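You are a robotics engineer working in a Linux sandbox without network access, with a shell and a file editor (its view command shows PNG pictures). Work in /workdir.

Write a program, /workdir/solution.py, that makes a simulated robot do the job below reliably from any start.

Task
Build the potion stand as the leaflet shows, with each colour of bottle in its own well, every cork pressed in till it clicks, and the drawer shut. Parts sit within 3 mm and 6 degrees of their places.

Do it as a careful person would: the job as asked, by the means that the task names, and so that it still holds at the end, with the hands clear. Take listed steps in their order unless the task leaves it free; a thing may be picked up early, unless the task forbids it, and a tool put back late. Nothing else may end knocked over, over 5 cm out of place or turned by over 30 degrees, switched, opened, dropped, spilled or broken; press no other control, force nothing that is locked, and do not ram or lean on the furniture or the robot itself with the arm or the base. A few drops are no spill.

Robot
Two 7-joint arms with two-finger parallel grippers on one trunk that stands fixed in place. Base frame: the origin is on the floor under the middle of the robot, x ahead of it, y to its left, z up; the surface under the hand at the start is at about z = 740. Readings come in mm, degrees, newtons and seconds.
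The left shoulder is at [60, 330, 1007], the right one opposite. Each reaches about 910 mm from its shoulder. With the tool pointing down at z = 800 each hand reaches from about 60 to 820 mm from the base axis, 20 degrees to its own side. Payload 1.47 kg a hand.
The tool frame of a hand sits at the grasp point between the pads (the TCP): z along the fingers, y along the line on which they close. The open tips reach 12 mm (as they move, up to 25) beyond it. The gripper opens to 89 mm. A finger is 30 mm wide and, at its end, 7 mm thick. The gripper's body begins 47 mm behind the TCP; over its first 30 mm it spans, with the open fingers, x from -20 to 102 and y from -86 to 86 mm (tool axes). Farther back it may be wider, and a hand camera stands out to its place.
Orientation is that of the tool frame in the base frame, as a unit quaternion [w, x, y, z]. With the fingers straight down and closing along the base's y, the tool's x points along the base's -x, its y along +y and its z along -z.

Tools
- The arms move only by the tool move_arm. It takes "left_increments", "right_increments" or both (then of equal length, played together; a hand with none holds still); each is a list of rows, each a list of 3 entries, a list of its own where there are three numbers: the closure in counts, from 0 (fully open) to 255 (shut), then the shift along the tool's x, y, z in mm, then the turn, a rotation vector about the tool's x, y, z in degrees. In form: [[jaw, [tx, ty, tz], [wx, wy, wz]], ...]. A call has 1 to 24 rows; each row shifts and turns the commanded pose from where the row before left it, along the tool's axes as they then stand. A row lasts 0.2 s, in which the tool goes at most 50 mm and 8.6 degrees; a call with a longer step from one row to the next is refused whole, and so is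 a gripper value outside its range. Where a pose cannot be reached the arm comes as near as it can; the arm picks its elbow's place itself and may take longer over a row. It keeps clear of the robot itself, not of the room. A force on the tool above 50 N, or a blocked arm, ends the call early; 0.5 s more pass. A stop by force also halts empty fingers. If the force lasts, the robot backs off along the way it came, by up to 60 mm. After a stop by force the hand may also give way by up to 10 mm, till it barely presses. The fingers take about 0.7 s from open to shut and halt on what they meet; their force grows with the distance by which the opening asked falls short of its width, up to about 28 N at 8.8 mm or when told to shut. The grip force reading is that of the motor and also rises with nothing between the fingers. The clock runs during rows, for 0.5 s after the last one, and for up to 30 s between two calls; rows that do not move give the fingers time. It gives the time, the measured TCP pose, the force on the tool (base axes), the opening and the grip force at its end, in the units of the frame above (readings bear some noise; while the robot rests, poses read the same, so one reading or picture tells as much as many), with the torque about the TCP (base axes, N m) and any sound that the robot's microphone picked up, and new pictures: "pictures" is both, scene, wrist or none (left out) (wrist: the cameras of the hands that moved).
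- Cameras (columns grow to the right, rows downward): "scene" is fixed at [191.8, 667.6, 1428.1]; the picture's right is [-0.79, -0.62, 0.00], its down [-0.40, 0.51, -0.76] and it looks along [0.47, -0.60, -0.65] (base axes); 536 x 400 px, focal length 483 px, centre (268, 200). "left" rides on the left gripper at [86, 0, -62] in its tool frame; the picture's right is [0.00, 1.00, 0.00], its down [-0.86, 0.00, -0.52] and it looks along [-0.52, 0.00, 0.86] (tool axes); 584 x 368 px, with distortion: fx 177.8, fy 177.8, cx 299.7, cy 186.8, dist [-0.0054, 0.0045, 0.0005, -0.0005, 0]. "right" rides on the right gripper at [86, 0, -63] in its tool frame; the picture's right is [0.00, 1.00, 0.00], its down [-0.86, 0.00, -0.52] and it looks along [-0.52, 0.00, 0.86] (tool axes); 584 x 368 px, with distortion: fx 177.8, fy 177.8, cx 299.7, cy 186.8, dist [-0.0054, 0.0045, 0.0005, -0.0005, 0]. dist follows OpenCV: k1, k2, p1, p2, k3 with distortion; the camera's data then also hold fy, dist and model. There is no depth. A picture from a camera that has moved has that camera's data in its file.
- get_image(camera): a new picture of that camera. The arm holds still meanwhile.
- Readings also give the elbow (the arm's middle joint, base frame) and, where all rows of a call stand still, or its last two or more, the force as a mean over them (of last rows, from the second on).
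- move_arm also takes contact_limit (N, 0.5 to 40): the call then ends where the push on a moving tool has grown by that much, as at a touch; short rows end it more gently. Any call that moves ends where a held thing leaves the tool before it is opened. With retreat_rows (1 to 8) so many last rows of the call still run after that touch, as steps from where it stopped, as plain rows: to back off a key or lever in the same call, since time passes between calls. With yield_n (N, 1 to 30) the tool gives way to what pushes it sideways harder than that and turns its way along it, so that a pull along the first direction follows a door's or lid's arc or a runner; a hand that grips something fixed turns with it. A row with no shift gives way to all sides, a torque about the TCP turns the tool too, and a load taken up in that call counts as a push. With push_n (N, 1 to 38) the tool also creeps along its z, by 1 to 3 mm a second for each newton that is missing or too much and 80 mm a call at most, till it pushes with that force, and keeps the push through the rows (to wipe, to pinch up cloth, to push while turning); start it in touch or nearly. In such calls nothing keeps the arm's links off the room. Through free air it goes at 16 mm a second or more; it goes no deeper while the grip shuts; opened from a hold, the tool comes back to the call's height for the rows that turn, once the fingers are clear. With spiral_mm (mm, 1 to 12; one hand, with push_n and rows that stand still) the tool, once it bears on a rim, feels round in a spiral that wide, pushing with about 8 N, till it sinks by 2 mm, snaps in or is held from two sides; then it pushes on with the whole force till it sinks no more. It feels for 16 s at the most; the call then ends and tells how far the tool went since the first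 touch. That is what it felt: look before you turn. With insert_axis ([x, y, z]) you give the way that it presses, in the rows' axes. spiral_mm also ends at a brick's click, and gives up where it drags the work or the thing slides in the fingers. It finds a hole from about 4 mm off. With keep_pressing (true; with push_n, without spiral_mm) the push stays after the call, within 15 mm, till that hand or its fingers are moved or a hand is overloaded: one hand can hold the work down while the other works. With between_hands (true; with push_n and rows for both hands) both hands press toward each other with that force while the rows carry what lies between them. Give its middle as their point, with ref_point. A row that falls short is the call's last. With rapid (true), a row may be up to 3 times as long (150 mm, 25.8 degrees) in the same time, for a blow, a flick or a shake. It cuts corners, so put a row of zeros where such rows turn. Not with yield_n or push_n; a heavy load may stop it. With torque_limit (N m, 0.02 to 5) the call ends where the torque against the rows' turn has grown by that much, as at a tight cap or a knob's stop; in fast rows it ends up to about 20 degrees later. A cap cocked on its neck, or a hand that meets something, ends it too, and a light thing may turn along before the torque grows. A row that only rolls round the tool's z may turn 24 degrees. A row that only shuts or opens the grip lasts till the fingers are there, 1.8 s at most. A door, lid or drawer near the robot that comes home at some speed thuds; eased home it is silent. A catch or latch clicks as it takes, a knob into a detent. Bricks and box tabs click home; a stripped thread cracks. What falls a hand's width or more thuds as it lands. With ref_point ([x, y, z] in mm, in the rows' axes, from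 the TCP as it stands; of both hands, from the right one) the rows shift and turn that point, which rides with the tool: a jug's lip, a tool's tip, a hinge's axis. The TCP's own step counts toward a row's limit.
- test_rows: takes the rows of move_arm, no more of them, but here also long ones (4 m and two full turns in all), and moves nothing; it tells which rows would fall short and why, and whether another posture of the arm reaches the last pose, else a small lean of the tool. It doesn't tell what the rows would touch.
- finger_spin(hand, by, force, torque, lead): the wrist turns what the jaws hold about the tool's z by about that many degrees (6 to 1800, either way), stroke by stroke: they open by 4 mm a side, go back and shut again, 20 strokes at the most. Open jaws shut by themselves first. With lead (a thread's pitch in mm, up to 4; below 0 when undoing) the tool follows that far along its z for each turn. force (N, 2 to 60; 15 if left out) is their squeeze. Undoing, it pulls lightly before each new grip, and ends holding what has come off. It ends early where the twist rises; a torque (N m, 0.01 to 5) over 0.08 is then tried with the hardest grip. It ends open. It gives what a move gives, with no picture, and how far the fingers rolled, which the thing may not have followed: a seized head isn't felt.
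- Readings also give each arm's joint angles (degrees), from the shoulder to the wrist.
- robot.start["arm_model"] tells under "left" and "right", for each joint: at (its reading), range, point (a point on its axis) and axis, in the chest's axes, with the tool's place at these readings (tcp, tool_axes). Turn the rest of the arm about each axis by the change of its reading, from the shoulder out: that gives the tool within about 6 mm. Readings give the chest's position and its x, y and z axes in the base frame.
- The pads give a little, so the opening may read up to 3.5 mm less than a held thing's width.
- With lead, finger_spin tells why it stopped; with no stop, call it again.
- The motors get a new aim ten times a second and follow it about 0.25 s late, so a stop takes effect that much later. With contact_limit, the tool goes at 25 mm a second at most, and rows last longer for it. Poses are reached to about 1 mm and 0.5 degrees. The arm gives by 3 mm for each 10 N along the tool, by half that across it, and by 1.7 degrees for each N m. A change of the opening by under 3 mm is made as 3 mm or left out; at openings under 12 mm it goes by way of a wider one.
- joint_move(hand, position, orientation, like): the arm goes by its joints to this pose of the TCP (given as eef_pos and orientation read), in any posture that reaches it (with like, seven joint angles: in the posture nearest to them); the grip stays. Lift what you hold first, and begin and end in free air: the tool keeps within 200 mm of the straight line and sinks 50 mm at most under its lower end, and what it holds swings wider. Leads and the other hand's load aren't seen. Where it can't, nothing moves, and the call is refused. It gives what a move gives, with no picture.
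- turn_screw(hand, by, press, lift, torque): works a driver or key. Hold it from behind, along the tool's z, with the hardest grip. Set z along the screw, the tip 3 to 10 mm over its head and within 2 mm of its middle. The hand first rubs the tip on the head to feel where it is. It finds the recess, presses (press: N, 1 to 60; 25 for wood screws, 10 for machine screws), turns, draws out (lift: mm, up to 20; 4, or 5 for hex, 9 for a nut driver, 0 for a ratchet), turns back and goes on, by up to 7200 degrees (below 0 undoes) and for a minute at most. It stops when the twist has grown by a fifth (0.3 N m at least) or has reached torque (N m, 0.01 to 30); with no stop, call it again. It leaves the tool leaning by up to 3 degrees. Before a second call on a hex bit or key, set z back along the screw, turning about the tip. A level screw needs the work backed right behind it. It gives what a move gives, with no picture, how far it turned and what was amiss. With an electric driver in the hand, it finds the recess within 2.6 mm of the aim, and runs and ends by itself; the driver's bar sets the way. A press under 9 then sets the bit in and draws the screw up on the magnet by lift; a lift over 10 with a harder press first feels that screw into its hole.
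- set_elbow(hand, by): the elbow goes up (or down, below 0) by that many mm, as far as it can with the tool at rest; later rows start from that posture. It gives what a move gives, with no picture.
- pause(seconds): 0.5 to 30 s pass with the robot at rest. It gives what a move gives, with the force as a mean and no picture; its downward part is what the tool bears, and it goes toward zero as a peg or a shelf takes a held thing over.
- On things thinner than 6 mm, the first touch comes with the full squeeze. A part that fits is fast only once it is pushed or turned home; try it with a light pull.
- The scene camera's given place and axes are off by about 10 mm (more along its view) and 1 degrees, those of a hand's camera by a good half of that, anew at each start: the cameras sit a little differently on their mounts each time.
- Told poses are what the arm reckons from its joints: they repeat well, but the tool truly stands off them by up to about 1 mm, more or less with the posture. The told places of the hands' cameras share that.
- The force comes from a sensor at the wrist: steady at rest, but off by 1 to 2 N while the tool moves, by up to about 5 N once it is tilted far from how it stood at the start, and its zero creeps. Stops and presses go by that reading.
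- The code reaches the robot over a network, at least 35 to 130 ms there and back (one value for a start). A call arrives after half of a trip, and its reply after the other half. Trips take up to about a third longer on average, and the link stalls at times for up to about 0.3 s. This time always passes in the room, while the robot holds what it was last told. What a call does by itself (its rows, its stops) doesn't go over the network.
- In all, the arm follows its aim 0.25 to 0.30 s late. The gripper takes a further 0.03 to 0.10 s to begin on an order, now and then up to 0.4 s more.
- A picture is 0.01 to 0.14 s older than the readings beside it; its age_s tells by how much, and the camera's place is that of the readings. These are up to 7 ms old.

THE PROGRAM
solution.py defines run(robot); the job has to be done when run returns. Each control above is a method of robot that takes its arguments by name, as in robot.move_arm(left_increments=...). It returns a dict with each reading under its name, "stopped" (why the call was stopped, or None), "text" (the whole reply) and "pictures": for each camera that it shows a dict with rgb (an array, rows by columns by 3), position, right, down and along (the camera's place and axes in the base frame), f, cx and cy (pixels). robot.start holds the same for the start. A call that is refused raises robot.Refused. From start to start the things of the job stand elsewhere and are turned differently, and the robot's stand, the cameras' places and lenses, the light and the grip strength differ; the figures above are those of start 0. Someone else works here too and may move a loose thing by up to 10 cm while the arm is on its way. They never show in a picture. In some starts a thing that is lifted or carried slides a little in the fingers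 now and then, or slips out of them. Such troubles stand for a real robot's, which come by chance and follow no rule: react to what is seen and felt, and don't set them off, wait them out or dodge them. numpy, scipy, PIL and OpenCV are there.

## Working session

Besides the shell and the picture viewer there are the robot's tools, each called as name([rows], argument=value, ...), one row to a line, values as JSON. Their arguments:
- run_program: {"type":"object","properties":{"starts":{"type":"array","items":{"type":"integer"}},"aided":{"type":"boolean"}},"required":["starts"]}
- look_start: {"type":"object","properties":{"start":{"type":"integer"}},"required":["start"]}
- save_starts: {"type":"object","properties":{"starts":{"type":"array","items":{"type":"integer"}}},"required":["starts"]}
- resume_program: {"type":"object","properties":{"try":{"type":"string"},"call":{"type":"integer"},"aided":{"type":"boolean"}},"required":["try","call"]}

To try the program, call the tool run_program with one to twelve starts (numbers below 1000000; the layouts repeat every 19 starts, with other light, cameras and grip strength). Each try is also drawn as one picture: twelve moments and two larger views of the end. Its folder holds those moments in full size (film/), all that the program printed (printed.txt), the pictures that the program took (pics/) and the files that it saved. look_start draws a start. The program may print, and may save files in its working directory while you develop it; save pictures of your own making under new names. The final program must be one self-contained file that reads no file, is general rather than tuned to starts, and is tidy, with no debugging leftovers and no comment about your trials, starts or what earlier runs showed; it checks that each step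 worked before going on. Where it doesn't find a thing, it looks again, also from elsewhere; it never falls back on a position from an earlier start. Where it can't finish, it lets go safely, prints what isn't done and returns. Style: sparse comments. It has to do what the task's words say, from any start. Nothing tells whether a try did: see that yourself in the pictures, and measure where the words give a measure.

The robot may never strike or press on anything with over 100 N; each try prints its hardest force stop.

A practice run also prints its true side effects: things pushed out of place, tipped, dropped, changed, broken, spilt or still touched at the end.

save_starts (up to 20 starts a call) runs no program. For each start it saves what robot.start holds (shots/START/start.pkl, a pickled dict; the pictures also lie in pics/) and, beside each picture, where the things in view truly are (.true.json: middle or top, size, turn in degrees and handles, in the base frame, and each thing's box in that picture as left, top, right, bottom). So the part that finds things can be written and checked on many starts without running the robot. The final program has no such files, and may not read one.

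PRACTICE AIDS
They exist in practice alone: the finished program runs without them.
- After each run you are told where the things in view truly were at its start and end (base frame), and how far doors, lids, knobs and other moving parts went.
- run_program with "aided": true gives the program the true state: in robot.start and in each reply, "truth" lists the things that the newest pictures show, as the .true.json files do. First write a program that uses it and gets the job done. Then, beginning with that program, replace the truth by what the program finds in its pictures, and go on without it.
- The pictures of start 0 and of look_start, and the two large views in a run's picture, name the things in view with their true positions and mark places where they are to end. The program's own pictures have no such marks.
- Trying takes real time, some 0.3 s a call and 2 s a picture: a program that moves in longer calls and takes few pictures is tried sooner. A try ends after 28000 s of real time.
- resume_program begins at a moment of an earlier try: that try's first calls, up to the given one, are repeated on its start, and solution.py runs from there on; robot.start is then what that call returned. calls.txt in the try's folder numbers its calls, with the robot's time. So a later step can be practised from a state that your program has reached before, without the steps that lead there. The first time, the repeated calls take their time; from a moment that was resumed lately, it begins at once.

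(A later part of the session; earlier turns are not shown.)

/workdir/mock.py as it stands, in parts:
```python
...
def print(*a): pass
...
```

View /workdir/v/a.png

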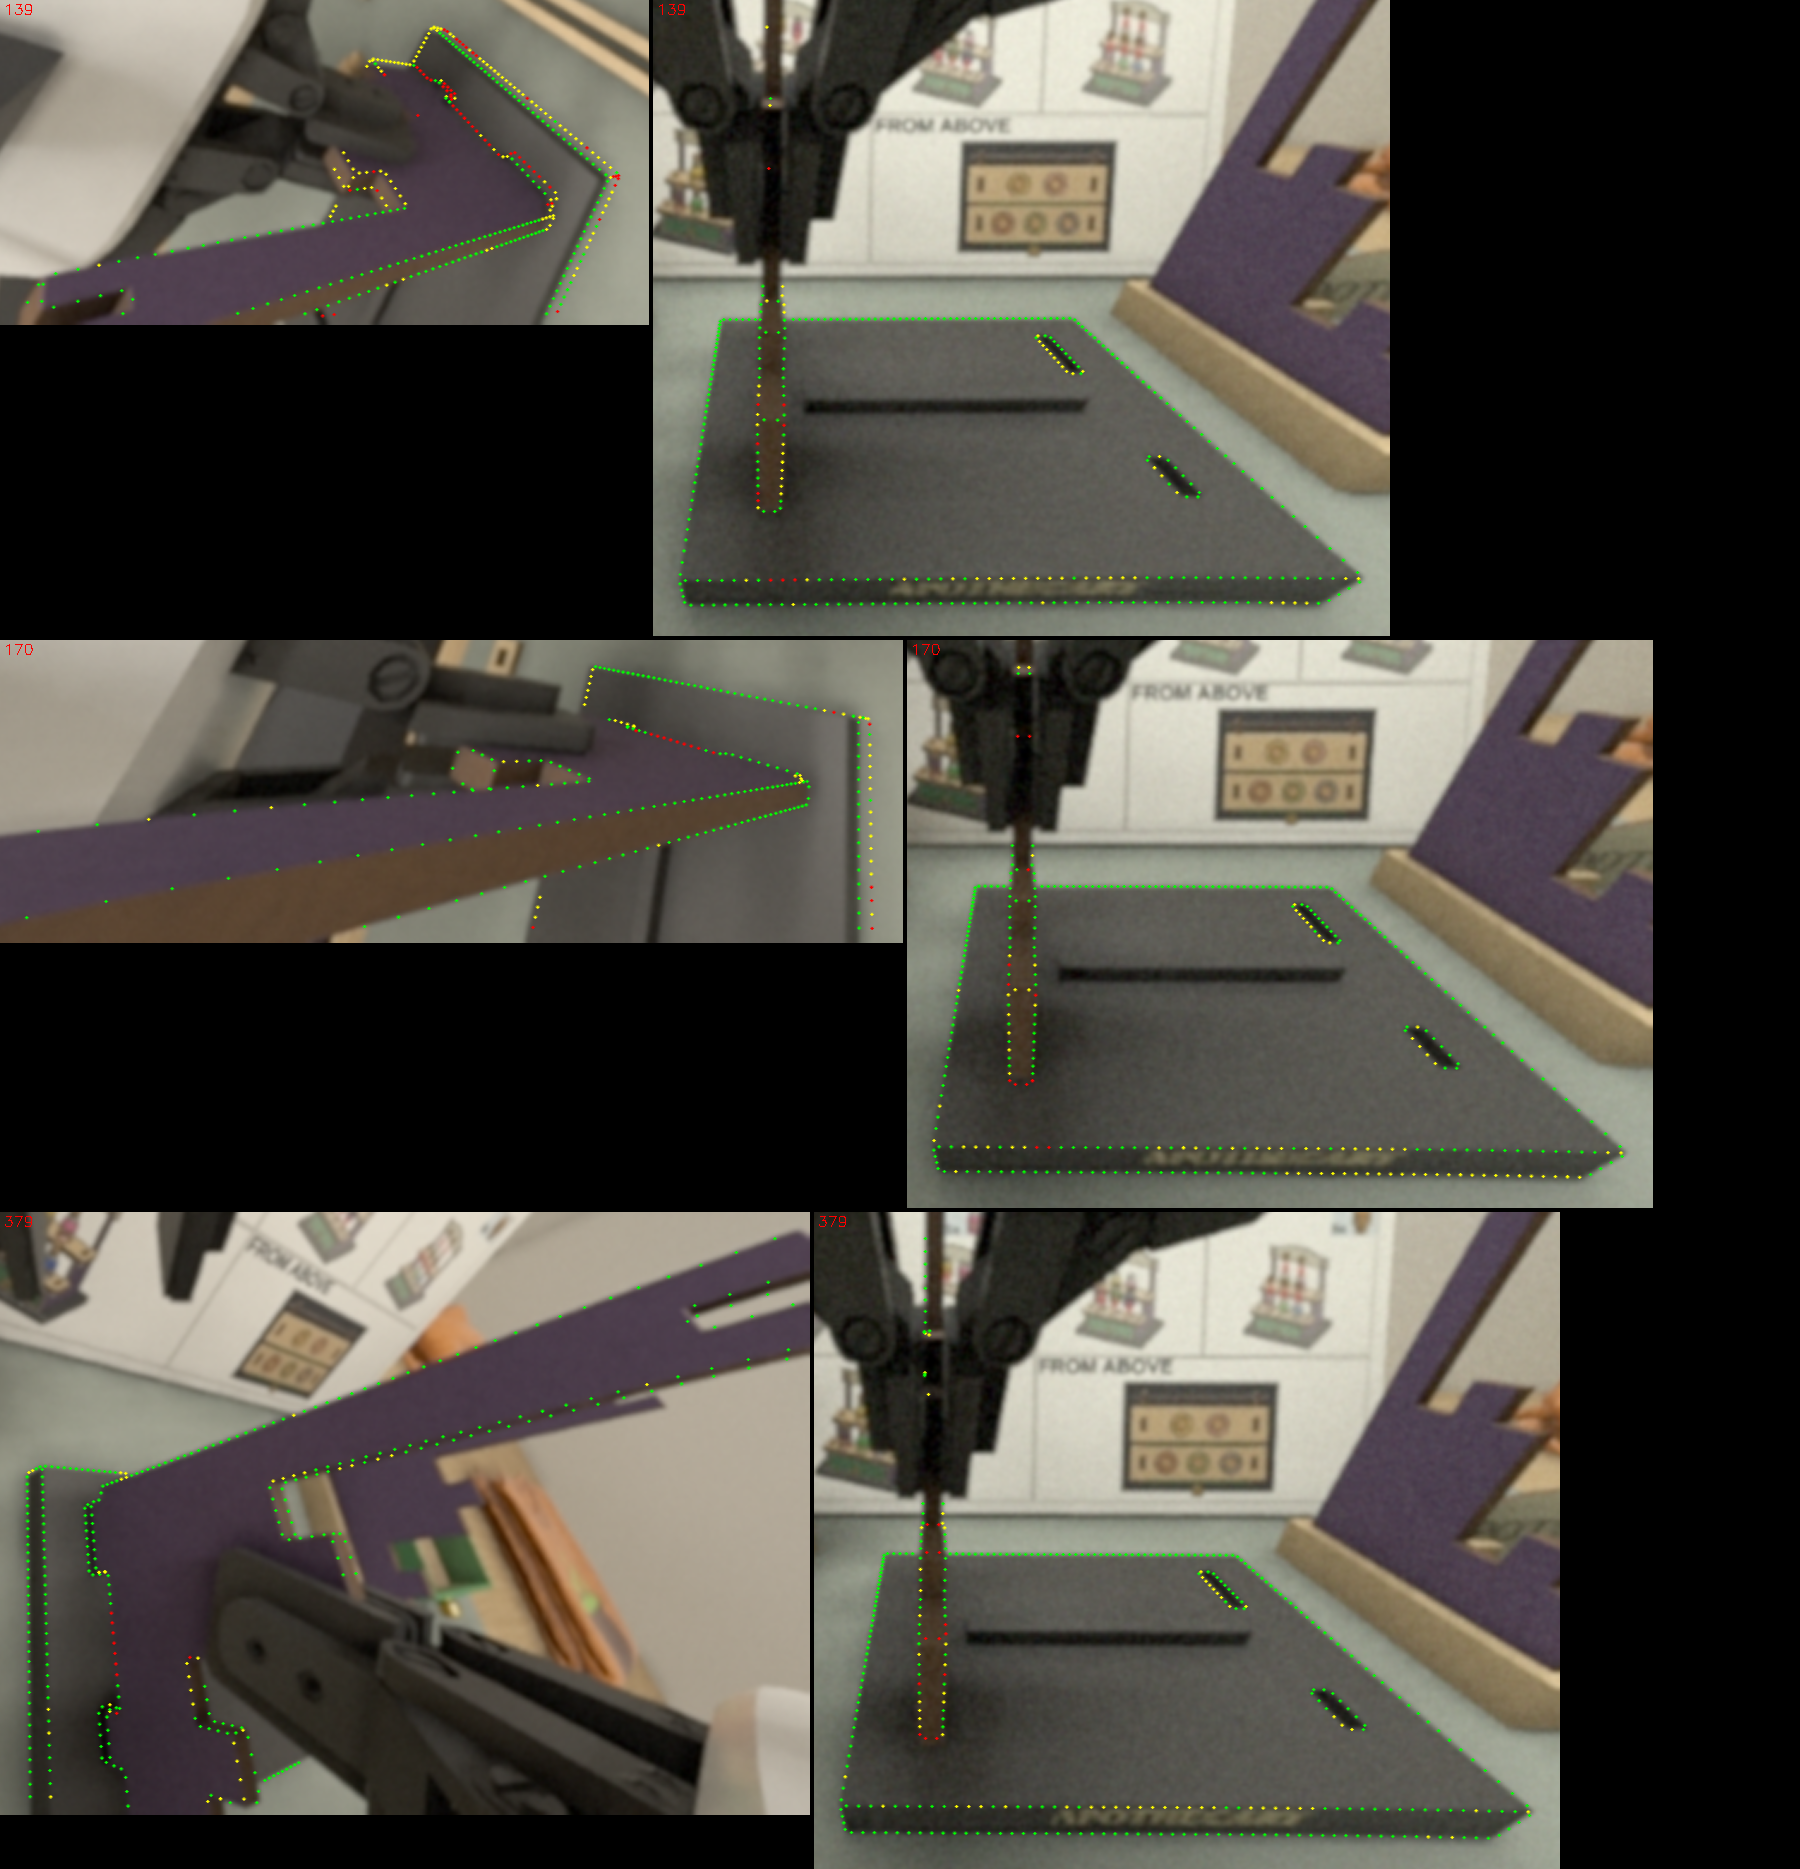

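```bash
cd /workdir; cat > ends.py <<'E'
import sys,glob,cv2,numpy as np
ims=[]
for d in sorted(glob.glob(f'/workdir/runs/{sys.argv[1]}_*')):
    im=cv2.imread(sorted(glob.glob(d+'/film/*.png'))[-1]); k=im.shape[1]/536
    f=cv2.imread(d+'/film.png')[600:,52:588].astype(int)
    v,u=np.nonzero((f[...,0]>230)&(f[...,2]>230)&(f[...,1]<40))
    cu,cv_,r=int(np.median(u)*k),int(np.median(v)*k),int(52*k)
    im=cv2.copyMakeBorder(im,r,r,r,r,0)[cv_:cv_+2*r,cu:cu+2*r]
    im=cv2.resize(im,(400,400),interpolation=cv2.INTER_CUBIC); cv2.putText(im,d[-3:],(4,20),0,.7,(0,0,255),2); ims.append(im)
while len(ims)%4: ims.append(ims[0]*0)
cv2.imwrite('/workdir/v/ends.png',np.vstack([np.hstack(ims[i:i+4]) for i in range(0,len(ims),4)]))
E
python ends.py 061 && echo written
```

```text
numpy/_core/fromnumeric.py:3860: RuntimeWarning: Mean of empty slice.
  return _methods._mean(a, axis=axis, dtype=dtype,
numpy/_core/_methods.py:144: RuntimeWarning: invalid value encountered in scalar divide
  ret = ret.dtype.type(ret / rcount)
Traceback (most recent call last):
  File "/workdir/ends.py", line 7, in <module>
    cu,cv_,r=int(np.median(u)*k),int(np.median(v)*k),int(52*k)
             ~~~^^^^^^^^^^^^^^^^
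ValueError: cannot convert float NaN to integer
```

```bash
cd /workdir; python -c "
import cv2,glob
for d in sorted(glob.glob('runs/061_*')): print(d,cv2.imread(d+'/film.png').shape,[ (f.split('/')[-1],cv2.imread(f).shape) for f in sorted(glob.glob(d+'/film/*.png'))[-1:]])"; ls runs/061_start158/pics | head -3;  ls runs/061_start158/pics | grep scene
```

```text
runs/061_start158 (1000, 1280, 3) [('11_1295s.png', (400, 640, 3))]
runs/061_start159 (1000, 1280, 3) [('11_1155s.png', (400, 640, 3))]
runs/061_start160 (1000, 1280, 3) [('11_1308s.png', (400, 640, 3))]
runs/061_start161 (1000, 1280, 3) [('11_1532s.png', (400, 640, 3))]
runs/061_start162 (1000, 1280, 3) [('11_1401s.png', (400, 640, 3))]
runs/061_start163 (1000, 1280, 3) [('11_1231s.png', (400, 640, 3))]
runs/061_start164 (1000, 1280, 3) [('11_1338s.png', (400, 640, 3))]
runs/061_start165 (1000, 1280, 3) [('11_1343s.png', (400, 640, 3))]
000_left.json
000_left.png
000_right.json
000_scene.json
000_scene.png
```

View /workdir/runs/061_start162/film.png

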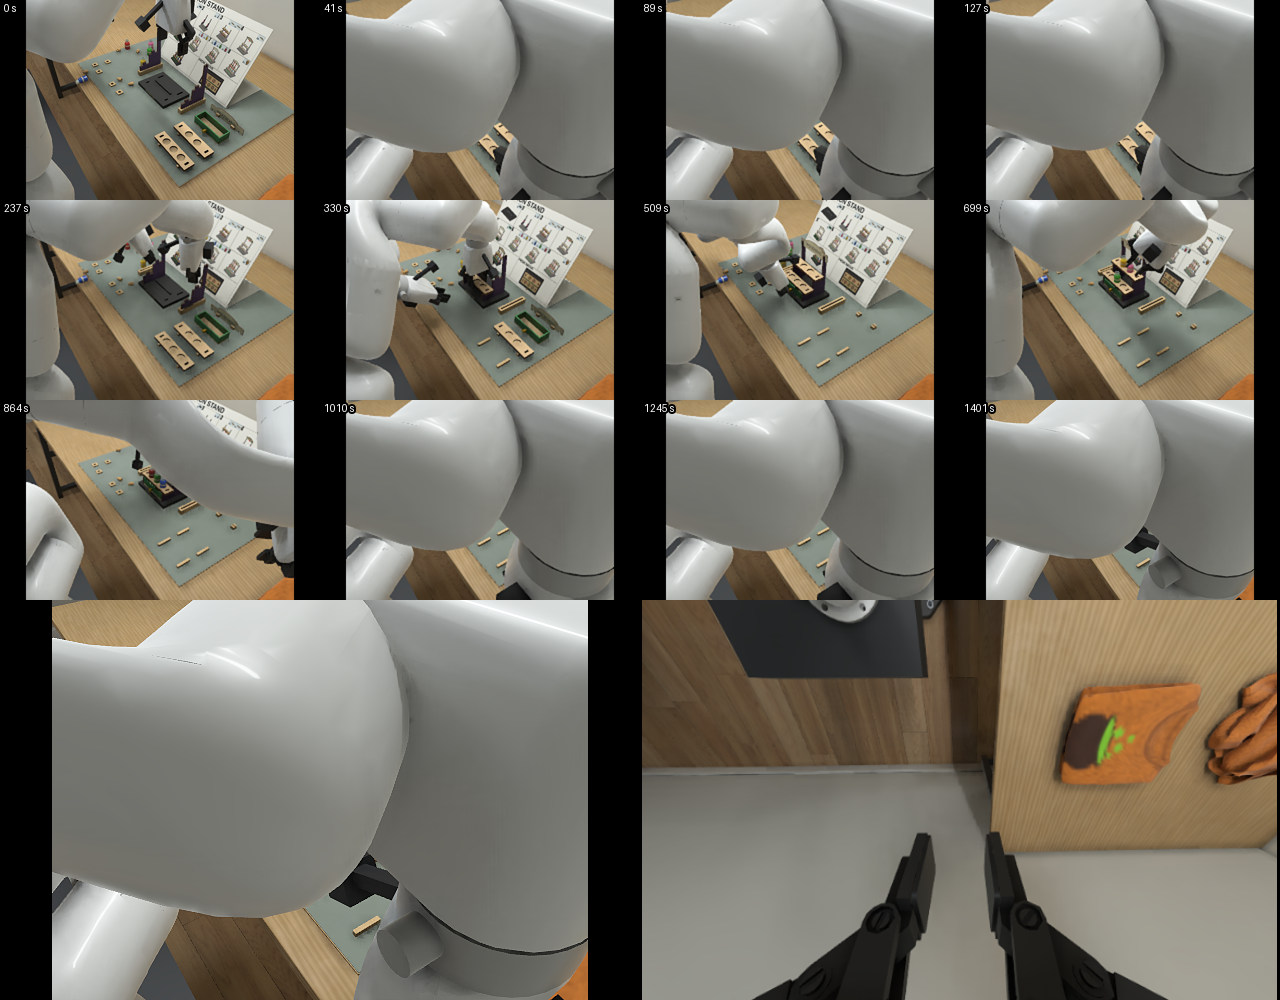

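```bash
cd /workdir; cat > ends.py <<'E'
import sys,glob,cv2,numpy as np
rows=[]
for d in sorted(glob.glob(f'/workdir/runs/{sys.argv[1]}_*')):
    im=cv2.imread(sorted(glob.glob(d+'/film/*.png'))[-1])
    f=cv2.imread(d+'/film.png')[600:,:640].astype(int)
    v,u=np.nonzero((f[...,0]>230)&(f[...,2]>230)&(f[...,1]<40))
    cu,cv_,r=(int(np.median(u)),int(np.median(v)),48) if len(u) else (320,200,190)
    im=cv2.copyMakeBorder(im,r,r,r,r,0)[cv_:cv_+2*r,cu:cu+2*r]
    im=cv2.resize(im,(240,240),interpolation=cv2.INTER_CUBIC); cv2.putText(im,d[-3:],(4,20),0,.7,(0,0,255),2)
    P=sorted(glob.glob(d+'/pics/*.png'),key=lambda p:int(p.split('/')[-1].split('_')[0]))[-2:]
    rows.append(np.hstack([im]+[cv2.resize(cv2.imread(p)[::-1,::-1][:,60:524],(303,240),interpolation=cv2.INTER_AREA) for p in P]))
while len(rows)%2: rows.append(rows[0]*0)
cv2.imwrite('/workdir/v/ends.png',np.vstack([np.hstack(rows[i:i+2]) for i in range(0,len(rows),2)]))
E
python ends.py 061 && echo written
```

```text
written
```

View /workdir/v/ends.png

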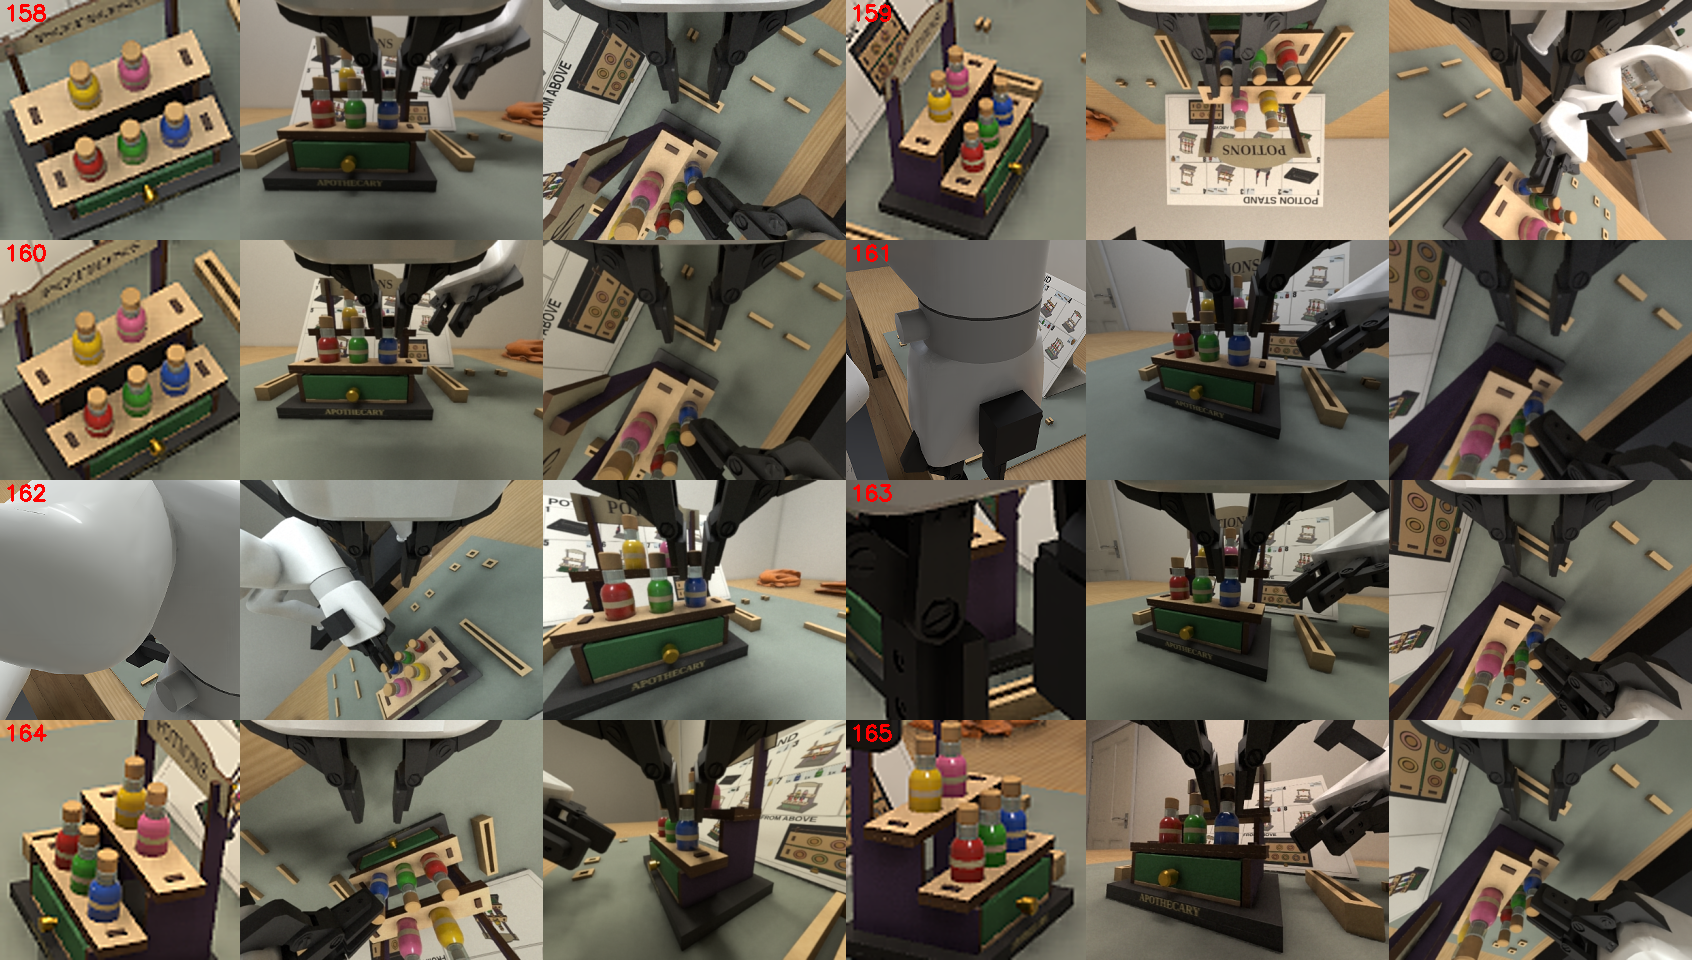

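run_program(starts=[166,167,168,169,170,171,172,173])

```text
start 166: the program ran to its end; ended at 1385 s after 952 calls; force stops 0; side effects: none; picture: runs/062_start166/film.png
truly, at the start (base frame, mm): potion stand base middle [601.0, 87.0, 757.0], turned -88.0 degrees; stepped side middle [627.0, 223.0, 830.0], turned 2.0 degrees; stepped side middle [635.0, -47.0, 830.0], turned 2.0 degrees; three-well shelf middle [464.0, -177.0, 760.0], turned -88.0 degrees; two-well shelf middle [539.0, -175.0, 760.0], turned -88.0 degrees; potions sign middle [689.0, -165.0, 766.0], turned -88.0 degrees; herb drawer middle [774.0, -177.0, 762.0], turned -14.0 degrees; potion bottle middle [527.0, 211.0, 769.0], turned -136.0 degrees; potion bottle middle [366.0, 356.0, 751.0], turned -85.0 degrees; potion bottle middle [665.0, 389.0, 769.0], turned -106.0 degrees; potion bottle middle [604.0, 341.0, 769.0], turned 59.0 degrees; potion bottle middle [691.0, 283.0, 769.0], turned 78.0 degrees; cork middle [464.0, 414.0, 753.0], turned -12.0 degrees; cork middle [672.0, 346.0, 753.0], turned -151.0 degrees; cork middle [555.0, 421.0, 753.0], turned 10.0 degrees; cork middle [640.0, 247.0, 753.0], turned 8.0 degrees
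truly, at the end (base frame, mm): potion stand base middle [603.0, 87.0, 757.0], turned -88.0 degrees; stepped side middle [601.0, 149.0, 836.0], turned 2.0 degrees; stepped side middle [605.0, 25.0, 836.0], turned 2.0 degrees; three-well shelf middle [575.0, 85.0, 799.0], turned -88.0 degrees; two-well shelf middle [617.0, 87.0, 839.0], turned -88.0 degrees; potions sign middle [645.0, 88.0, 917.0], turned -88.0 degrees; herb drawer middle [569.0, 86.0, 776.0], turned -88.0 degrees; potion bottle middle [575.0, 122.0, 821.0], turned -73.0 degrees; potion bottle middle [576.0, 85.0, 821.0], turned 69.0 degrees; potion bottle middle [577.0, 49.0, 821.0], turned -24.0 degrees; potion bottle middle [617.0, 107.0, 861.0], turned 102.0 degrees; potion bottle middle [618.0, 67.0, 861.0], turned 135.0 degrees; cork middle [618.0, 67.0, 887.0], turned -140.0 degrees; cork middle [577.0, 49.0, 847.0], turned -147.0 degrees; cork middle [576.0, 85.0, 847.0], turned -143.0 degrees; cork middle [575.0, 122.0, 847.0], turned 109.0 degrees
the cork of the red bottle isn't where it was
The potion stand is built.

start 167: the program ran to its end; ended at 1299 s after 967 calls; force stops 0; side effects: none; picture: runs/062_start167/film.png
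truly, at the start (base frame, mm): potion stand base middle [561.0, 39.0, 757.0], turned -90.0 degrees; stepped side middle [591.0, 174.0, 830.0], turned 0.0 degrees; stepped side middle [590.0, -96.0, 830.0], turned 0.0 degrees; three-well shelf middle [415.0, -221.0, 760.0], turned -90.0 degrees; two-well shelf middle [490.0, -221.0, 760.0], turned -90.0 degrees; potions sign middle [640.0, -216.0, 766.0], turned -90.0 degrees; herb drawer middle [567.0, -267.0, 762.0], turned -91.0 degrees; potion bottle middle [507.0, 357.0, 769.0], turned 61.0 degrees; potion bottle middle [654.0, 229.0, 769.0], turned 71.0 degrees; potion bottle middle [496.0, 189.0, 769.0], turned 172.0 degrees; potion bottle middle [410.0, 417.0, 763.0], turned -80.0 degrees; potion bottle middle [516.0, 292.0, 769.0], turned -15.0 degrees; cork middle [335.0, 197.0, 747.0], turned 93.0 degrees; cork middle [477.0, 417.0, 747.0], turned -21.0 degrees; cork middle [317.0, 80.0, 747.0], turned -135.0 degrees; cork middle [365.0, 304.0, 753.0], turned 70.0 degrees
truly, at the end (base frame, mm): potion stand base middle [564.0, 39.0, 757.0], turned -90.0 degrees; stepped side middle [564.0, 100.0, 836.0], turned 0.0 degrees; stepped side middle [564.0, -24.0, 836.0], turned 0.0 degrees; three-well shelf middle [536.0, 38.0, 799.0], turned -90.0 degrees; two-well shelf middle [578.0, 39.0, 839.0], turned -90.0 degrees; potions sign middle [607.0, 39.0, 917.0], turned -90.0 degrees; herb drawer middle [530.0, 38.0, 776.0], turned -90.0 degrees; potion bottle middle [537.0, 74.0, 821.0], turned -75.0 degrees; potion bottle middle [537.0, 38.0, 821.0], turned 66.0 degrees; potion bottle middle [537.0, 2.0, 821.0], turned -49.0 degrees; potion bottle middle [579.0, 58.0, 861.0], turned 74.0 degrees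; potion bottle middle [579.0, 18.0, 861.0], turned 87.0 degrees; cork middle [579.0, 18.0, 887.0], turned 179.0 degrees; cork middle [537.0, 74.0, 847.0], turned 90.0 degrees; cork middle [579.0, 58.0, 887.0], turned -149.0 degrees; cork middle [537.0, 2.0, 847.0], turned 175.0 degrees
the red bottle isn't where it was
the cork of the yellow bottle isn't where it was
the cork of the green bottle isn't where it was
the cork of the blue bottle isn't where it was
The potion stand is built.

start 168: the program ran to its end; ended at 1127 s after 825 calls; force stops 0; side effects: none; picture: runs/062_start168/film.png
truly, at the start (base frame, mm): potion stand base middle [537.0, -118.0, 757.0], turned -91.0 degrees; stepped side middle [569.0, 17.0, 830.0], turned -1.0 degrees; stepped side middle [565.0, -253.0, 830.0], turned -1.0 degrees; three-well shelf middle [389.0, -376.0, 760.0], turned -91.0 degrees; two-well shelf middle [464.0, -377.0, 760.0], turned -91.0 degrees; potions sign middle [614.0, -374.0, 766.0], turned -91.0 degrees; herb drawer middle [546.0, -418.0, 762.0], turned 104.0 degrees; potion bottle middle [455.0, 49.0, 769.0], turned -14.0 degrees; potion bottle middle [309.0, 95.0, 751.0], turned 90.0 degrees; potion bottle middle [490.0, 230.0, 769.0], turned -69.0 degrees; potion bottle middle [398.0, 280.0, 751.0], turned 4.0 degrees; potion bottle middle [603.0, 150.0, 769.0], turned 175.0 degrees; cork middle [498.0, 134.0, 753.0], turned 109.0 degrees; cork middle [348.0, 118.0, 753.0], turned 59.0 degrees; cork middle [426.0, 211.0, 753.0], turned 35.0 degrees; cork middle [439.0, 11.0, 753.0], turned 88.0 degrees
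truly, at the end (base frame, mm): potion stand base middle [539.0, -117.0, 757.0], turned -91.0 degrees; stepped side middle [541.0, -55.0, 836.0], turned -1.0 degrees; stepped side middle [539.0, -179.0, 836.0], turned -1.0 degrees; three-well shelf middle [512.0, -116.0, 799.0], turned -91.0 degrees; two-well shelf middle [554.0, -117.0, 839.0], turned -91.0 degrees; potions sign middle [582.0, -118.0, 917.0], turned -91.0 degrees; herb drawer middle [505.0, -117.0, 776.0], turned -91.0 degrees; potion bottle middle [513.0, -80.0, 821.0], turned -36.0 degrees; potion bottle middle [512.0, -116.0, 821.0], turned -108.0 degrees; potion bottle middle [512.0, -152.0, 821.0], turned -76.0 degrees; potion bottle middle [555.0, -97.0, 861.0], turned -159.0 degrees; potion bottle middle [554.0, -138.0, 861.0], turned 161.0 degrees; cork middle [513.0, -80.0, 847.0], turned 159.0 degrees; cork middle [554.0, -138.0, 887.0], turned 143.0 degrees; cork middle [555.0, -97.0, 887.0], turned 46.0 degrees; cork middle [512.0, -152.0, 847.0], turned 160.0 degrees
The potion stand is built.

start 169: the program ran to its end; ended at 1169 s after 828 calls; force stops 0; side effects: none; picture: runs/062_start169/film.png
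truly, at the start (base frame, mm): potion stand base middle [588.0, 52.0, 757.0], turned -90.0 degrees; stepped side middle [619.0, 187.0, 830.0], turned 0.0 degrees; stepped side middle [617.0, -83.0, 830.0], turned 0.0 degrees; three-well shelf middle [441.0, -207.0, 760.0], turned -90.0 degrees; two-well shelf middle [516.0, -207.0, 760.0], turned -90.0 degrees; potions sign middle [666.0, -203.0, 766.0], turned -90.0 degrees; herb drawer middle [591.0, -203.0, 762.0], turned -90.0 degrees; potion bottle middle [533.0, 206.0, 769.0], turned 103.0 degrees; potion bottle middle [555.0, 384.0, 769.0], turned 32.0 degrees; potion bottle middle [708.0, 300.0, 769.0], turned 32.0 degrees; potion bottle middle [360.0, 396.0, 751.0], turned 99.0 degrees; potion bottle middle [350.0, 263.0, 751.0], turned 90.0 degrees; cork middle [498.0, 163.0, 753.0], turned 100.0 degrees; cork middle [668.0, 280.0, 753.0], turned 78.0 degrees; cork middle [654.0, 340.0, 753.0], turned -135.0 degrees; cork middle [404.0, 168.0, 753.0], turned -148.0 degrees
truly, at the end (base frame, mm): potion stand base middle [590.0, 52.0, 757.0], turned -90.0 degrees; stepped side middle [590.0, 114.0, 836.0], turned 0.0 degrees; stepped side middle [590.0, -10.0, 836.0], turned 0.0 degrees; three-well shelf middle [562.0, 51.0, 799.0], turned -90.0 degrees; two-well shelf middle [604.0, 52.0, 839.0], turned -90.0 degrees; potions sign middle [632.0, 51.0, 917.0], turned -90.0 degrees; herb drawer middle [556.0, 52.0, 776.0], turned -90.0 degrees; potion bottle middle [563.0, 87.0, 821.0], turned 19.0 degrees; potion bottle middle [563.0, 51.0, 821.0], turned -49.0 degrees; potion bottle middle [563.0, 15.0, 821.0], turned 111.0 degrees; potion bottle middle [605.0, 72.0, 861.0], turned -157.0 degrees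; potion bottle middle [605.0, 32.0, 861.0], turned -159.0 degrees; cork middle [563.0, 15.0, 847.0], turned -173.0 degrees; cork middle [563.0, 51.0, 847.0], turned -144.0 degrees; cork middle [563.0, 87.0, 847.0], turned 88.0 degrees; cork middle [605.0, 72.0, 887.0], turned -146.0 degrees
The potion stand is built.

start 170: the program ran to its end; ended at 1200 s after 883 calls; force stops 0; side effects: none; picture: runs/062_start170/film.png
truly, at the start (base frame, mm): potion stand base middle [509.0, -87.0, 757.0], turned -88.0 degrees; stepped side middle [534.0, 49.0, 830.0], turned 2.0 degrees; stepped side middle [545.0, -221.0, 830.0], turned 2.0 degrees; three-well shelf middle [375.0, -352.0, 760.0], turned -88.0 degrees; two-well shelf middle [449.0, -349.0, 760.0], turned -88.0 degrees; potions sign middle [599.0, -339.0, 766.0], turned -88.0 degrees; herb drawer middle [529.0, -402.0, 762.0], turned -87.0 degrees; potion bottle middle [519.0, 233.0, 769.0], turned 72.0 degrees; potion bottle middle [338.0, 115.0, 769.0], turned 161.0 degrees; potion bottle middle [324.0, 244.0, 769.0], turned -64.0 degrees; potion bottle middle [410.0, 66.0, 769.0], turned -168.0 degrees; potion bottle middle [458.0, 187.0, 769.0], turned -126.0 degrees; cork middle [382.0, 162.0, 753.0], turned 84.0 degrees; cork middle [547.0, 110.0, 753.0], turned 110.0 degrees; cork middle [315.0, 174.0, 753.0], turned 1.0 degrees; cork middle [509.0, 194.0, 753.0], turned 46.0 degrees
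truly, at the end (base frame, mm): potion stand base middle [511.0, -86.0, 757.0], turned -88.0 degrees; stepped side middle [509.0, -24.0, 836.0], turned 2.0 degrees; stepped side middle [514.0, -148.0, 836.0], turned 2.0 degrees; three-well shelf middle [484.0, -87.0, 799.0], turned -88.0 degrees; two-well shelf middle [525.0, -85.0, 839.0], turned -88.0 degrees; potions sign middle [553.0, -85.0, 917.0], turned -88.0 degrees; herb drawer middle [477.0, -87.0, 776.0], turned -88.0 degrees; potion bottle middle [482.0, -50.0, 821.0], turned -25.0 degrees; potion bottle middle [484.0, -87.0, 821.0], turned 28.0 degrees; potion bottle middle [485.0, -123.0, 821.0], turned -123.0 degrees; potion bottle middle [524.0, -66.0, 861.0], turned -155.0 degrees; potion bottle middle [527.0, -105.0, 861.0], turned 153.0 degrees; cork middle [527.0, -105.0, 887.0], turned 170.0 degrees; cork middle [485.0, -123.0, 847.0], turned 151.0 degrees; cork middle [482.0, -50.0, 847.0], turned 128.0 degrees; cork middle [524.0, -66.0, 887.0], turned 114.0 degrees
The potion stand is built.

start 171: the program ran to its end; ended at 1442 s after 987 calls; force stops 1, the hardest at 50 N; side effects: none; picture: runs/062_start171/film.png
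truly, at the start (base frame, mm): potion stand base middle [675.0, 23.0, 757.0], turned -87.0 degrees; stepped side middle [698.0, 159.0, 830.0], turned 3.0 degrees; stepped side middle [711.0, -110.0, 830.0], turned 3.0 degrees; three-well shelf middle [542.0, -244.0, 760.0], turned -87.0 degrees; two-well shelf middle [617.0, -240.0, 760.0], turned -87.0 degrees; potions sign middle [767.0, -228.0, 766.0], turned -87.0 degrees; herb drawer middle [520.0, -57.0, 762.0], turned 59.0 degrees; potion bottle middle [580.0, 221.0, 769.0], turned 6.0 degrees; potion bottle middle [767.0, 275.0, 769.0], turned -134.0 degrees; potion bottle middle [639.0, 241.0, 769.0], turned -83.0 degrees; potion bottle middle [428.0, 313.0, 751.0], turned 98.0 degrees; potion bottle middle [500.0, 190.0, 769.0], turned 74.0 degrees; cork middle [738.0, 208.0, 753.0], turned 105.0 degrees; cork middle [611.0, 398.0, 747.0], turned 108.0 degrees; cork middle [700.0, 394.0, 748.0], turned 38.0 degrees; cork middle [467.0, 356.0, 753.0], turned -101.0 degrees
truly, at the end (base frame, mm): potion stand base middle [677.0, 23.0, 757.0], turned -87.0 degrees; stepped side middle [674.0, 85.0, 836.0], turned 3.0 degrees; stepped side middle [680.0, -39.0, 836.0], turned 3.0 degrees; three-well shelf middle [649.0, 21.0, 799.0], turned -87.0 degrees; two-well shelf middle [691.0, 23.0, 839.0], turned -87.0 degrees; potions sign middle [720.0, 25.0, 917.0], turned -87.0 degrees; herb drawer middle [643.0, 21.0, 776.0], turned -87.0 degrees; potion bottle middle [648.0, 57.0, 821.0], turned 49.0 degrees; potion bottle middle [650.0, 21.0, 821.0], turned -127.0 degrees; potion bottle middle [652.0, -15.0, 821.0], turned 24.0 degrees; potion bottle middle [689.0, 43.0, 861.0], turned -157.0 degrees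; potion bottle middle [692.0, 3.0, 861.0], turned 0.0 degrees; cork middle [648.0, 57.0, 847.0], turned 106.0 degrees; cork middle [652.0, -15.0, 847.0], turned -99.0 degrees; cork middle [650.0, 21.0, 847.0], turned -162.0 degrees; cork middle [689.0, 43.0, 887.0], turned -161.0 degrees
the cork of the blue bottle isn't where it was
the cork of the blue bottle has shifted too far in the fingers
The potion stand is built.

start 172: the program ran to its end; ended at 1158 s after 838 calls; force stops 0; side effects: none; picture: runs/062_start172/film.png
truly, at the start (base frame, mm): potion stand base middle [578.0, -104.0, 757.0], turned -88.0 degrees; stepped side middle [603.0, 32.0, 830.0], turned 2.0 degrees; stepped side middle [612.0, -238.0, 830.0], turned 2.0 degrees; three-well shelf middle [442.0, -369.0, 760.0], turned -88.0 degrees; two-well shelf middle [517.0, -366.0, 760.0], turned -88.0 degrees; potions sign middle [667.0, -356.0, 766.0], turned -88.0 degrees; herb drawer middle [592.0, -358.0, 762.0], turned -88.0 degrees; potion bottle middle [643.0, 208.0, 769.0], turned 179.0 degrees; potion bottle middle [538.0, 78.0, 769.0], turned -100.0 degrees; potion bottle middle [375.0, 215.0, 769.0], turned 54.0 degrees; potion bottle middle [550.0, 239.0, 769.0], turned 75.0 degrees; potion bottle middle [389.0, 54.0, 769.0], turned -112.0 degrees; cork middle [448.0, 163.0, 753.0], turned 129.0 degrees; cork middle [479.0, 3.0, 753.0], turned -4.0 degrees; cork middle [354.0, 263.0, 747.0], turned -66.0 degrees; cork middle [501.0, 136.0, 753.0], turned 77.0 degrees
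truly, at the end (base frame, mm): potion stand base middle [580.0, -103.0, 757.0], turned -88.0 degrees; stepped side middle [578.0, -41.0, 836.0], turned 2.0 degrees; stepped side middle [582.0, -165.0, 836.0], turned 2.0 degrees; three-well shelf middle [552.0, -104.0, 799.0], turned -88.0 degrees; two-well shelf middle [594.0, -102.0, 839.0], turned -88.0 degrees; potions sign middle [622.0, -101.0, 917.0], turned -88.0 degrees; herb drawer middle [546.0, -104.0, 776.0], turned -88.0 degrees; potion bottle middle [553.0, -104.0, 821.0], turned -138.0 degrees; potion bottle middle [554.0, -139.0, 821.0], turned 70.0 degrees; potion bottle middle [594.0, -82.0, 861.0], turned 20.0 degrees; potion bottle middle [595.0, -122.0, 861.0], turned -94.0 degrees; cork middle [595.0, -122.0, 887.0], turned 173.0 degrees; cork middle [553.0, -104.0, 847.0], turned -178.0 degrees; cork middle [594.0, -82.0, 887.0], turned 149.0 degrees; cork middle [554.0, -139.0, 847.0], turned -133.0 degrees
the cork of the pink bottle lies otherwise than was thought
The potion stand is built.

start 173: the program ran to its end; ended at 1361 s after 943 calls; force stops 0; side effects: none; picture: runs/062_start173/film.png
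truly, at the start (base frame, mm): potion stand base middle [480.0, -121.0, 757.0], turned -89.0 degrees; stepped side middle [506.0, 15.0, 830.0], turned 1.0 degrees; stepped side middle [513.0, -255.0, 830.0], turned 1.0 degrees; three-well shelf middle [341.0, -384.0, 760.0], turned -89.0 degrees; two-well shelf middle [416.0, -382.0, 760.0], turned -89.0 degrees; potions sign middle [566.0, -374.0, 766.0], turned -89.0 degrees; herb drawer middle [491.0, -375.0, 762.0], turned -89.0 degrees; potion bottle middle [397.0, 12.0, 769.0], turned 151.0 degrees; potion bottle middle [283.0, 161.0, 769.0], turned -64.0 degrees; potion bottle middle [247.0, 22.0, 751.0], turned -91.0 degrees; potion bottle middle [312.0, 267.0, 763.0], turned 169.0 degrees; potion bottle middle [284.0, 220.0, 769.0], turned -146.0 degrees; cork middle [413.0, 223.0, 753.0], turned -11.0 degrees; cork middle [501.0, 169.0, 753.0], turned 61.0 degrees; cork middle [366.0, 117.0, 753.0], turned -151.0 degrees; cork middle [589.0, 141.0, 753.0], turned 46.0 degrees
truly, at the end (base frame, mm): potion stand base middle [482.0, -120.0, 757.0], turned -89.0 degrees; stepped side middle [480.0, -58.0, 836.0], turned 1.0 degrees; stepped side middle [483.0, -182.0, 836.0], turned 1.0 degrees; three-well shelf middle [454.0, -120.0, 799.0], turned -89.0 degrees; two-well shelf middle [496.0, -119.0, 839.0], turned -89.0 degrees; potions sign middle [525.0, -119.0, 917.0], turned -89.0 degrees; herb drawer middle [448.0, -120.0, 776.0], turned -89.0 degrees; potion bottle middle [454.0, -84.0, 821.0], turned 153.0 degrees; potion bottle middle [455.0, -120.0, 821.0], turned 137.0 degrees; potion bottle middle [456.0, -156.0, 821.0], turned 126.0 degrees; potion bottle middle [496.0, -99.0, 861.0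], turned 124.0 degrees; potion bottle middle [497.0, -139.0, 861.0], turned 137.0 degrees; cork middle [456.0, -156.0, 847.0], turned 145.0 degrees; cork middle [496.0, -99.0, 887.0], turned 168.0 degrees; cork middle [455.0, -120.0, 847.0], turned -161.0 degrees; cork middle [497.0, -139.0, 887.0], turned 148.0 degrees
the green bottle isn't where it was
the cork of the yellow bottle isn't where it was
the cork of the red bottle isn't where it was
The potion stand is built.
```

```bash
cd /workdir; python ends.py 062; grep -n -i -E "stop|force" runs/062_start171/calls.txt | head; cat t126.py; python t126.py 059 2>&1 | tail -3; python t126.py 060 2>&1 | tail -3
```

```text
exec(open('d.py').read())
for run in sys.argv[1:]:
    L=getlog(run)
    for n,x in enumerate(L[1:],1):
        nm,k,r=x
        if isinstance(r,dict) and 'passed its limit' in r.get('text',''):
            for m in (n-1,n):
                nm,k,r=L[m]; side='left' if 'left_increments' in k else 'right'
                print(run,m,nm,side,k[side+'_increments'][0][0],len(k[side+'_increments']),r[side+'_eef_pos'],r[side+'_opening'],r[side+'_wrist_force'],r['stopped'] and r['stopped'][:40])
    with open(path + '/log.pkl', 'rb') as f:
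         ~~~~^^^^^^^^^^^^^^^^^^^^^^^^^
FileNotFoundError: [Errno 2] No such file or directory: '/workdir/runs/059/log.pkl'
    with open(path + '/log.pkl', 'rb') as f:
         ~~~~^^^^^^^^^^^^^^^^^^^^^^^^^
FileNotFoundError: [Errno 2] No such file or directory: '/workdir/runs/060/log.pkl'
```

View /workdir/v/ends.png

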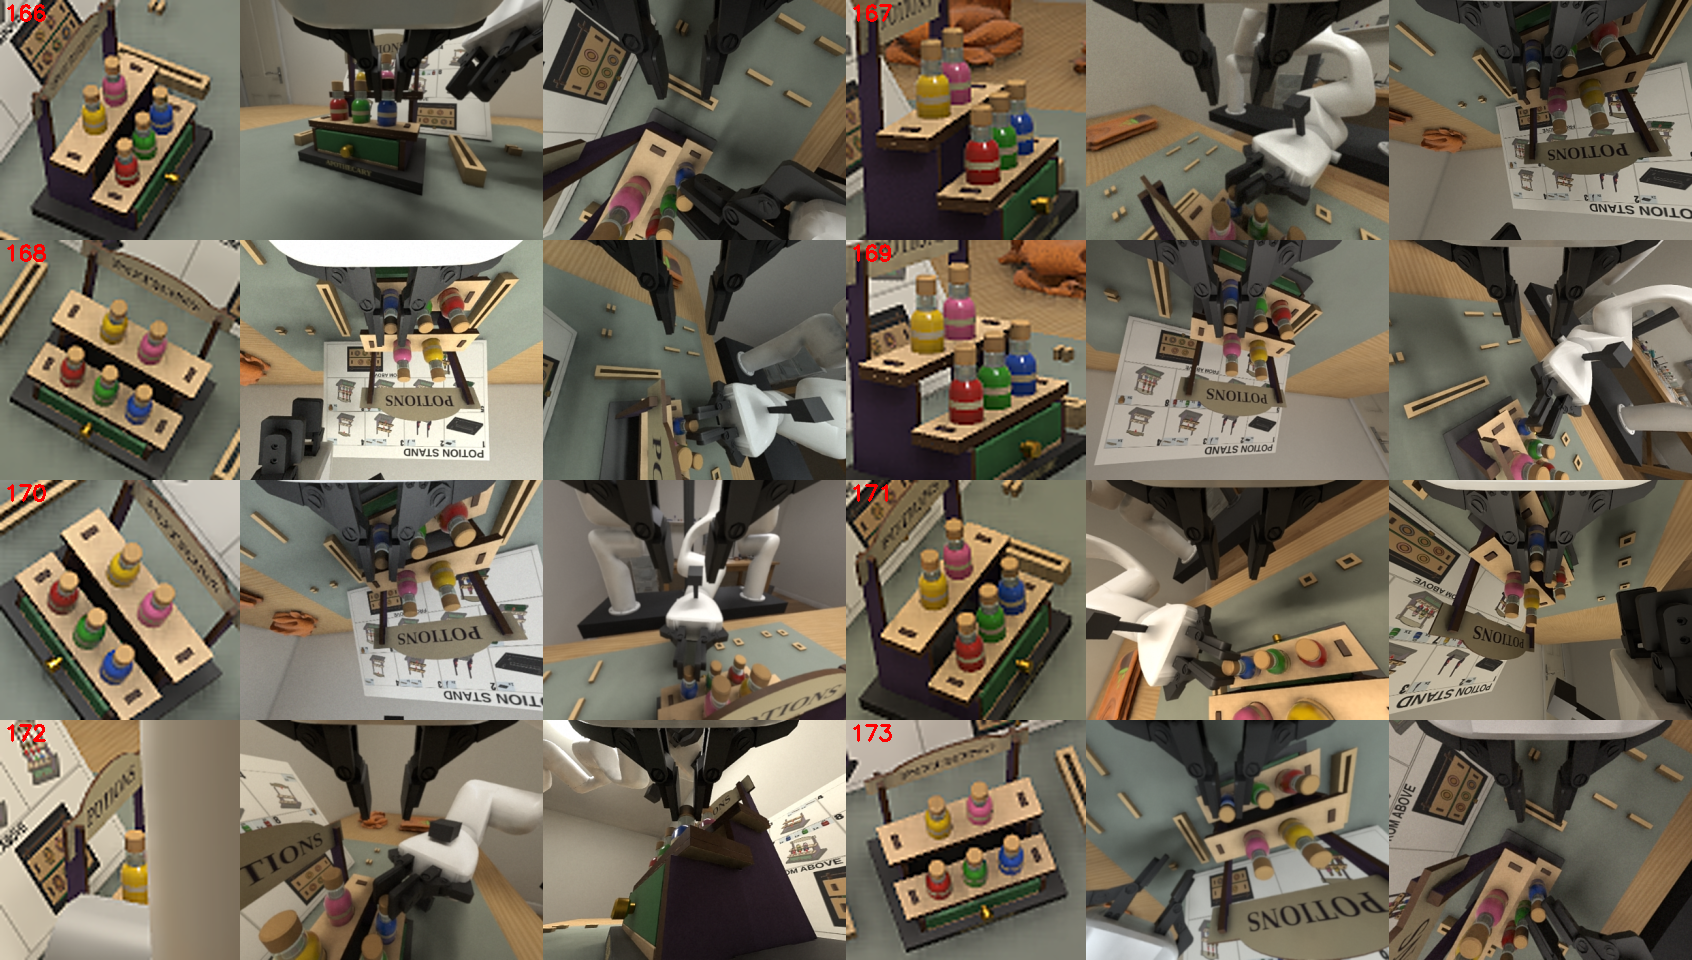

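View /workdir/runs/062_start172/film.png

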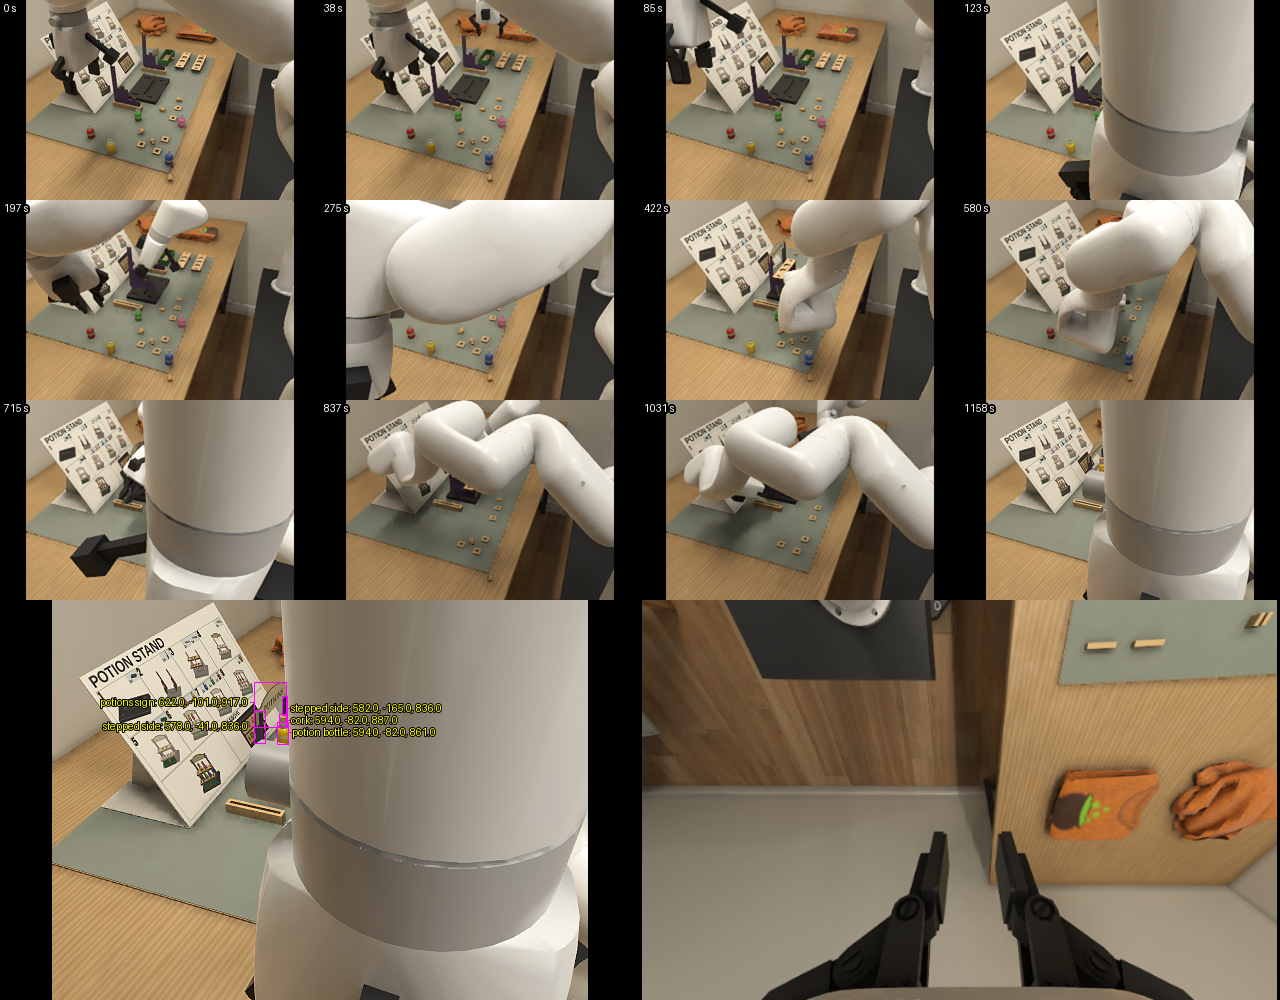

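```bash
cd /workdir; python - <<'E'
import glob,cv2,numpy as np
P=sorted(glob.glob('runs/062_start172/pics/*.png'),key=lambda p:int(p.split('/')[-1].split('_')[0]))[-12:]
ims=[]
for p in P:
    im=np.ascontiguousarray(cv2.imread(p)[::-1,::-1]); cv2.putText(im,p.split('/')[-1],(4,20),0,.6,(0,0,255),2); ims.append(im)
cv2.imwrite('v/b.png',np.vstack([np.hstack(ims[i:i+3]) for i in range(0,12,3)]))
E
tail -45 runs/062_start172/calls.txt | tr '\n' ';' | cut -c1-900
```

```text
790 1099.3 s joint_move;791 1101.0 s joint_move;792 1103.9 s move_arm;793 1104.0 s get_image;794 1104.1 s get_image;795 1106.0 s move_arm;796 1106.1 s get_image;797 1106.2 s get_image;798 1108.2 s move_arm;799 1108.3 s get_image;800 1108.4 s get_image;801 1110.2 s move_arm;802 1112.2 s move_arm;803 1114.3 s move_arm;804 1114.4 s get_image;805 1114.5 s get_image;806 1117.2 s move_arm;807 1118.8 s move_arm;808 1120.2 s move_arm;809 1121.5 s move_arm;810 1124.1 s joint_move;811 1125.9 s joint_move;812 1127.0 s pause;813 1128.5 s move_arm;814 1130.3 s joint_move;815 1132.1 s joint_move;816 1133.9 s joint_move;817 1135.8 s joint_move;818 1136.8 s move_arm;819 1139.2 s move_arm;820 1140.1 s move_arm;821 1141.0 s move_arm;822 1141.8 s move_arm;823 1142.7 s move_arm;824 1143.5 s move_arm;825 1144.4 s move_arm;826 1145.3 s move_arm;827 1146.1 s move_arm;828 1148.4 s move_arm;829 1149.2 s move_arm
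```

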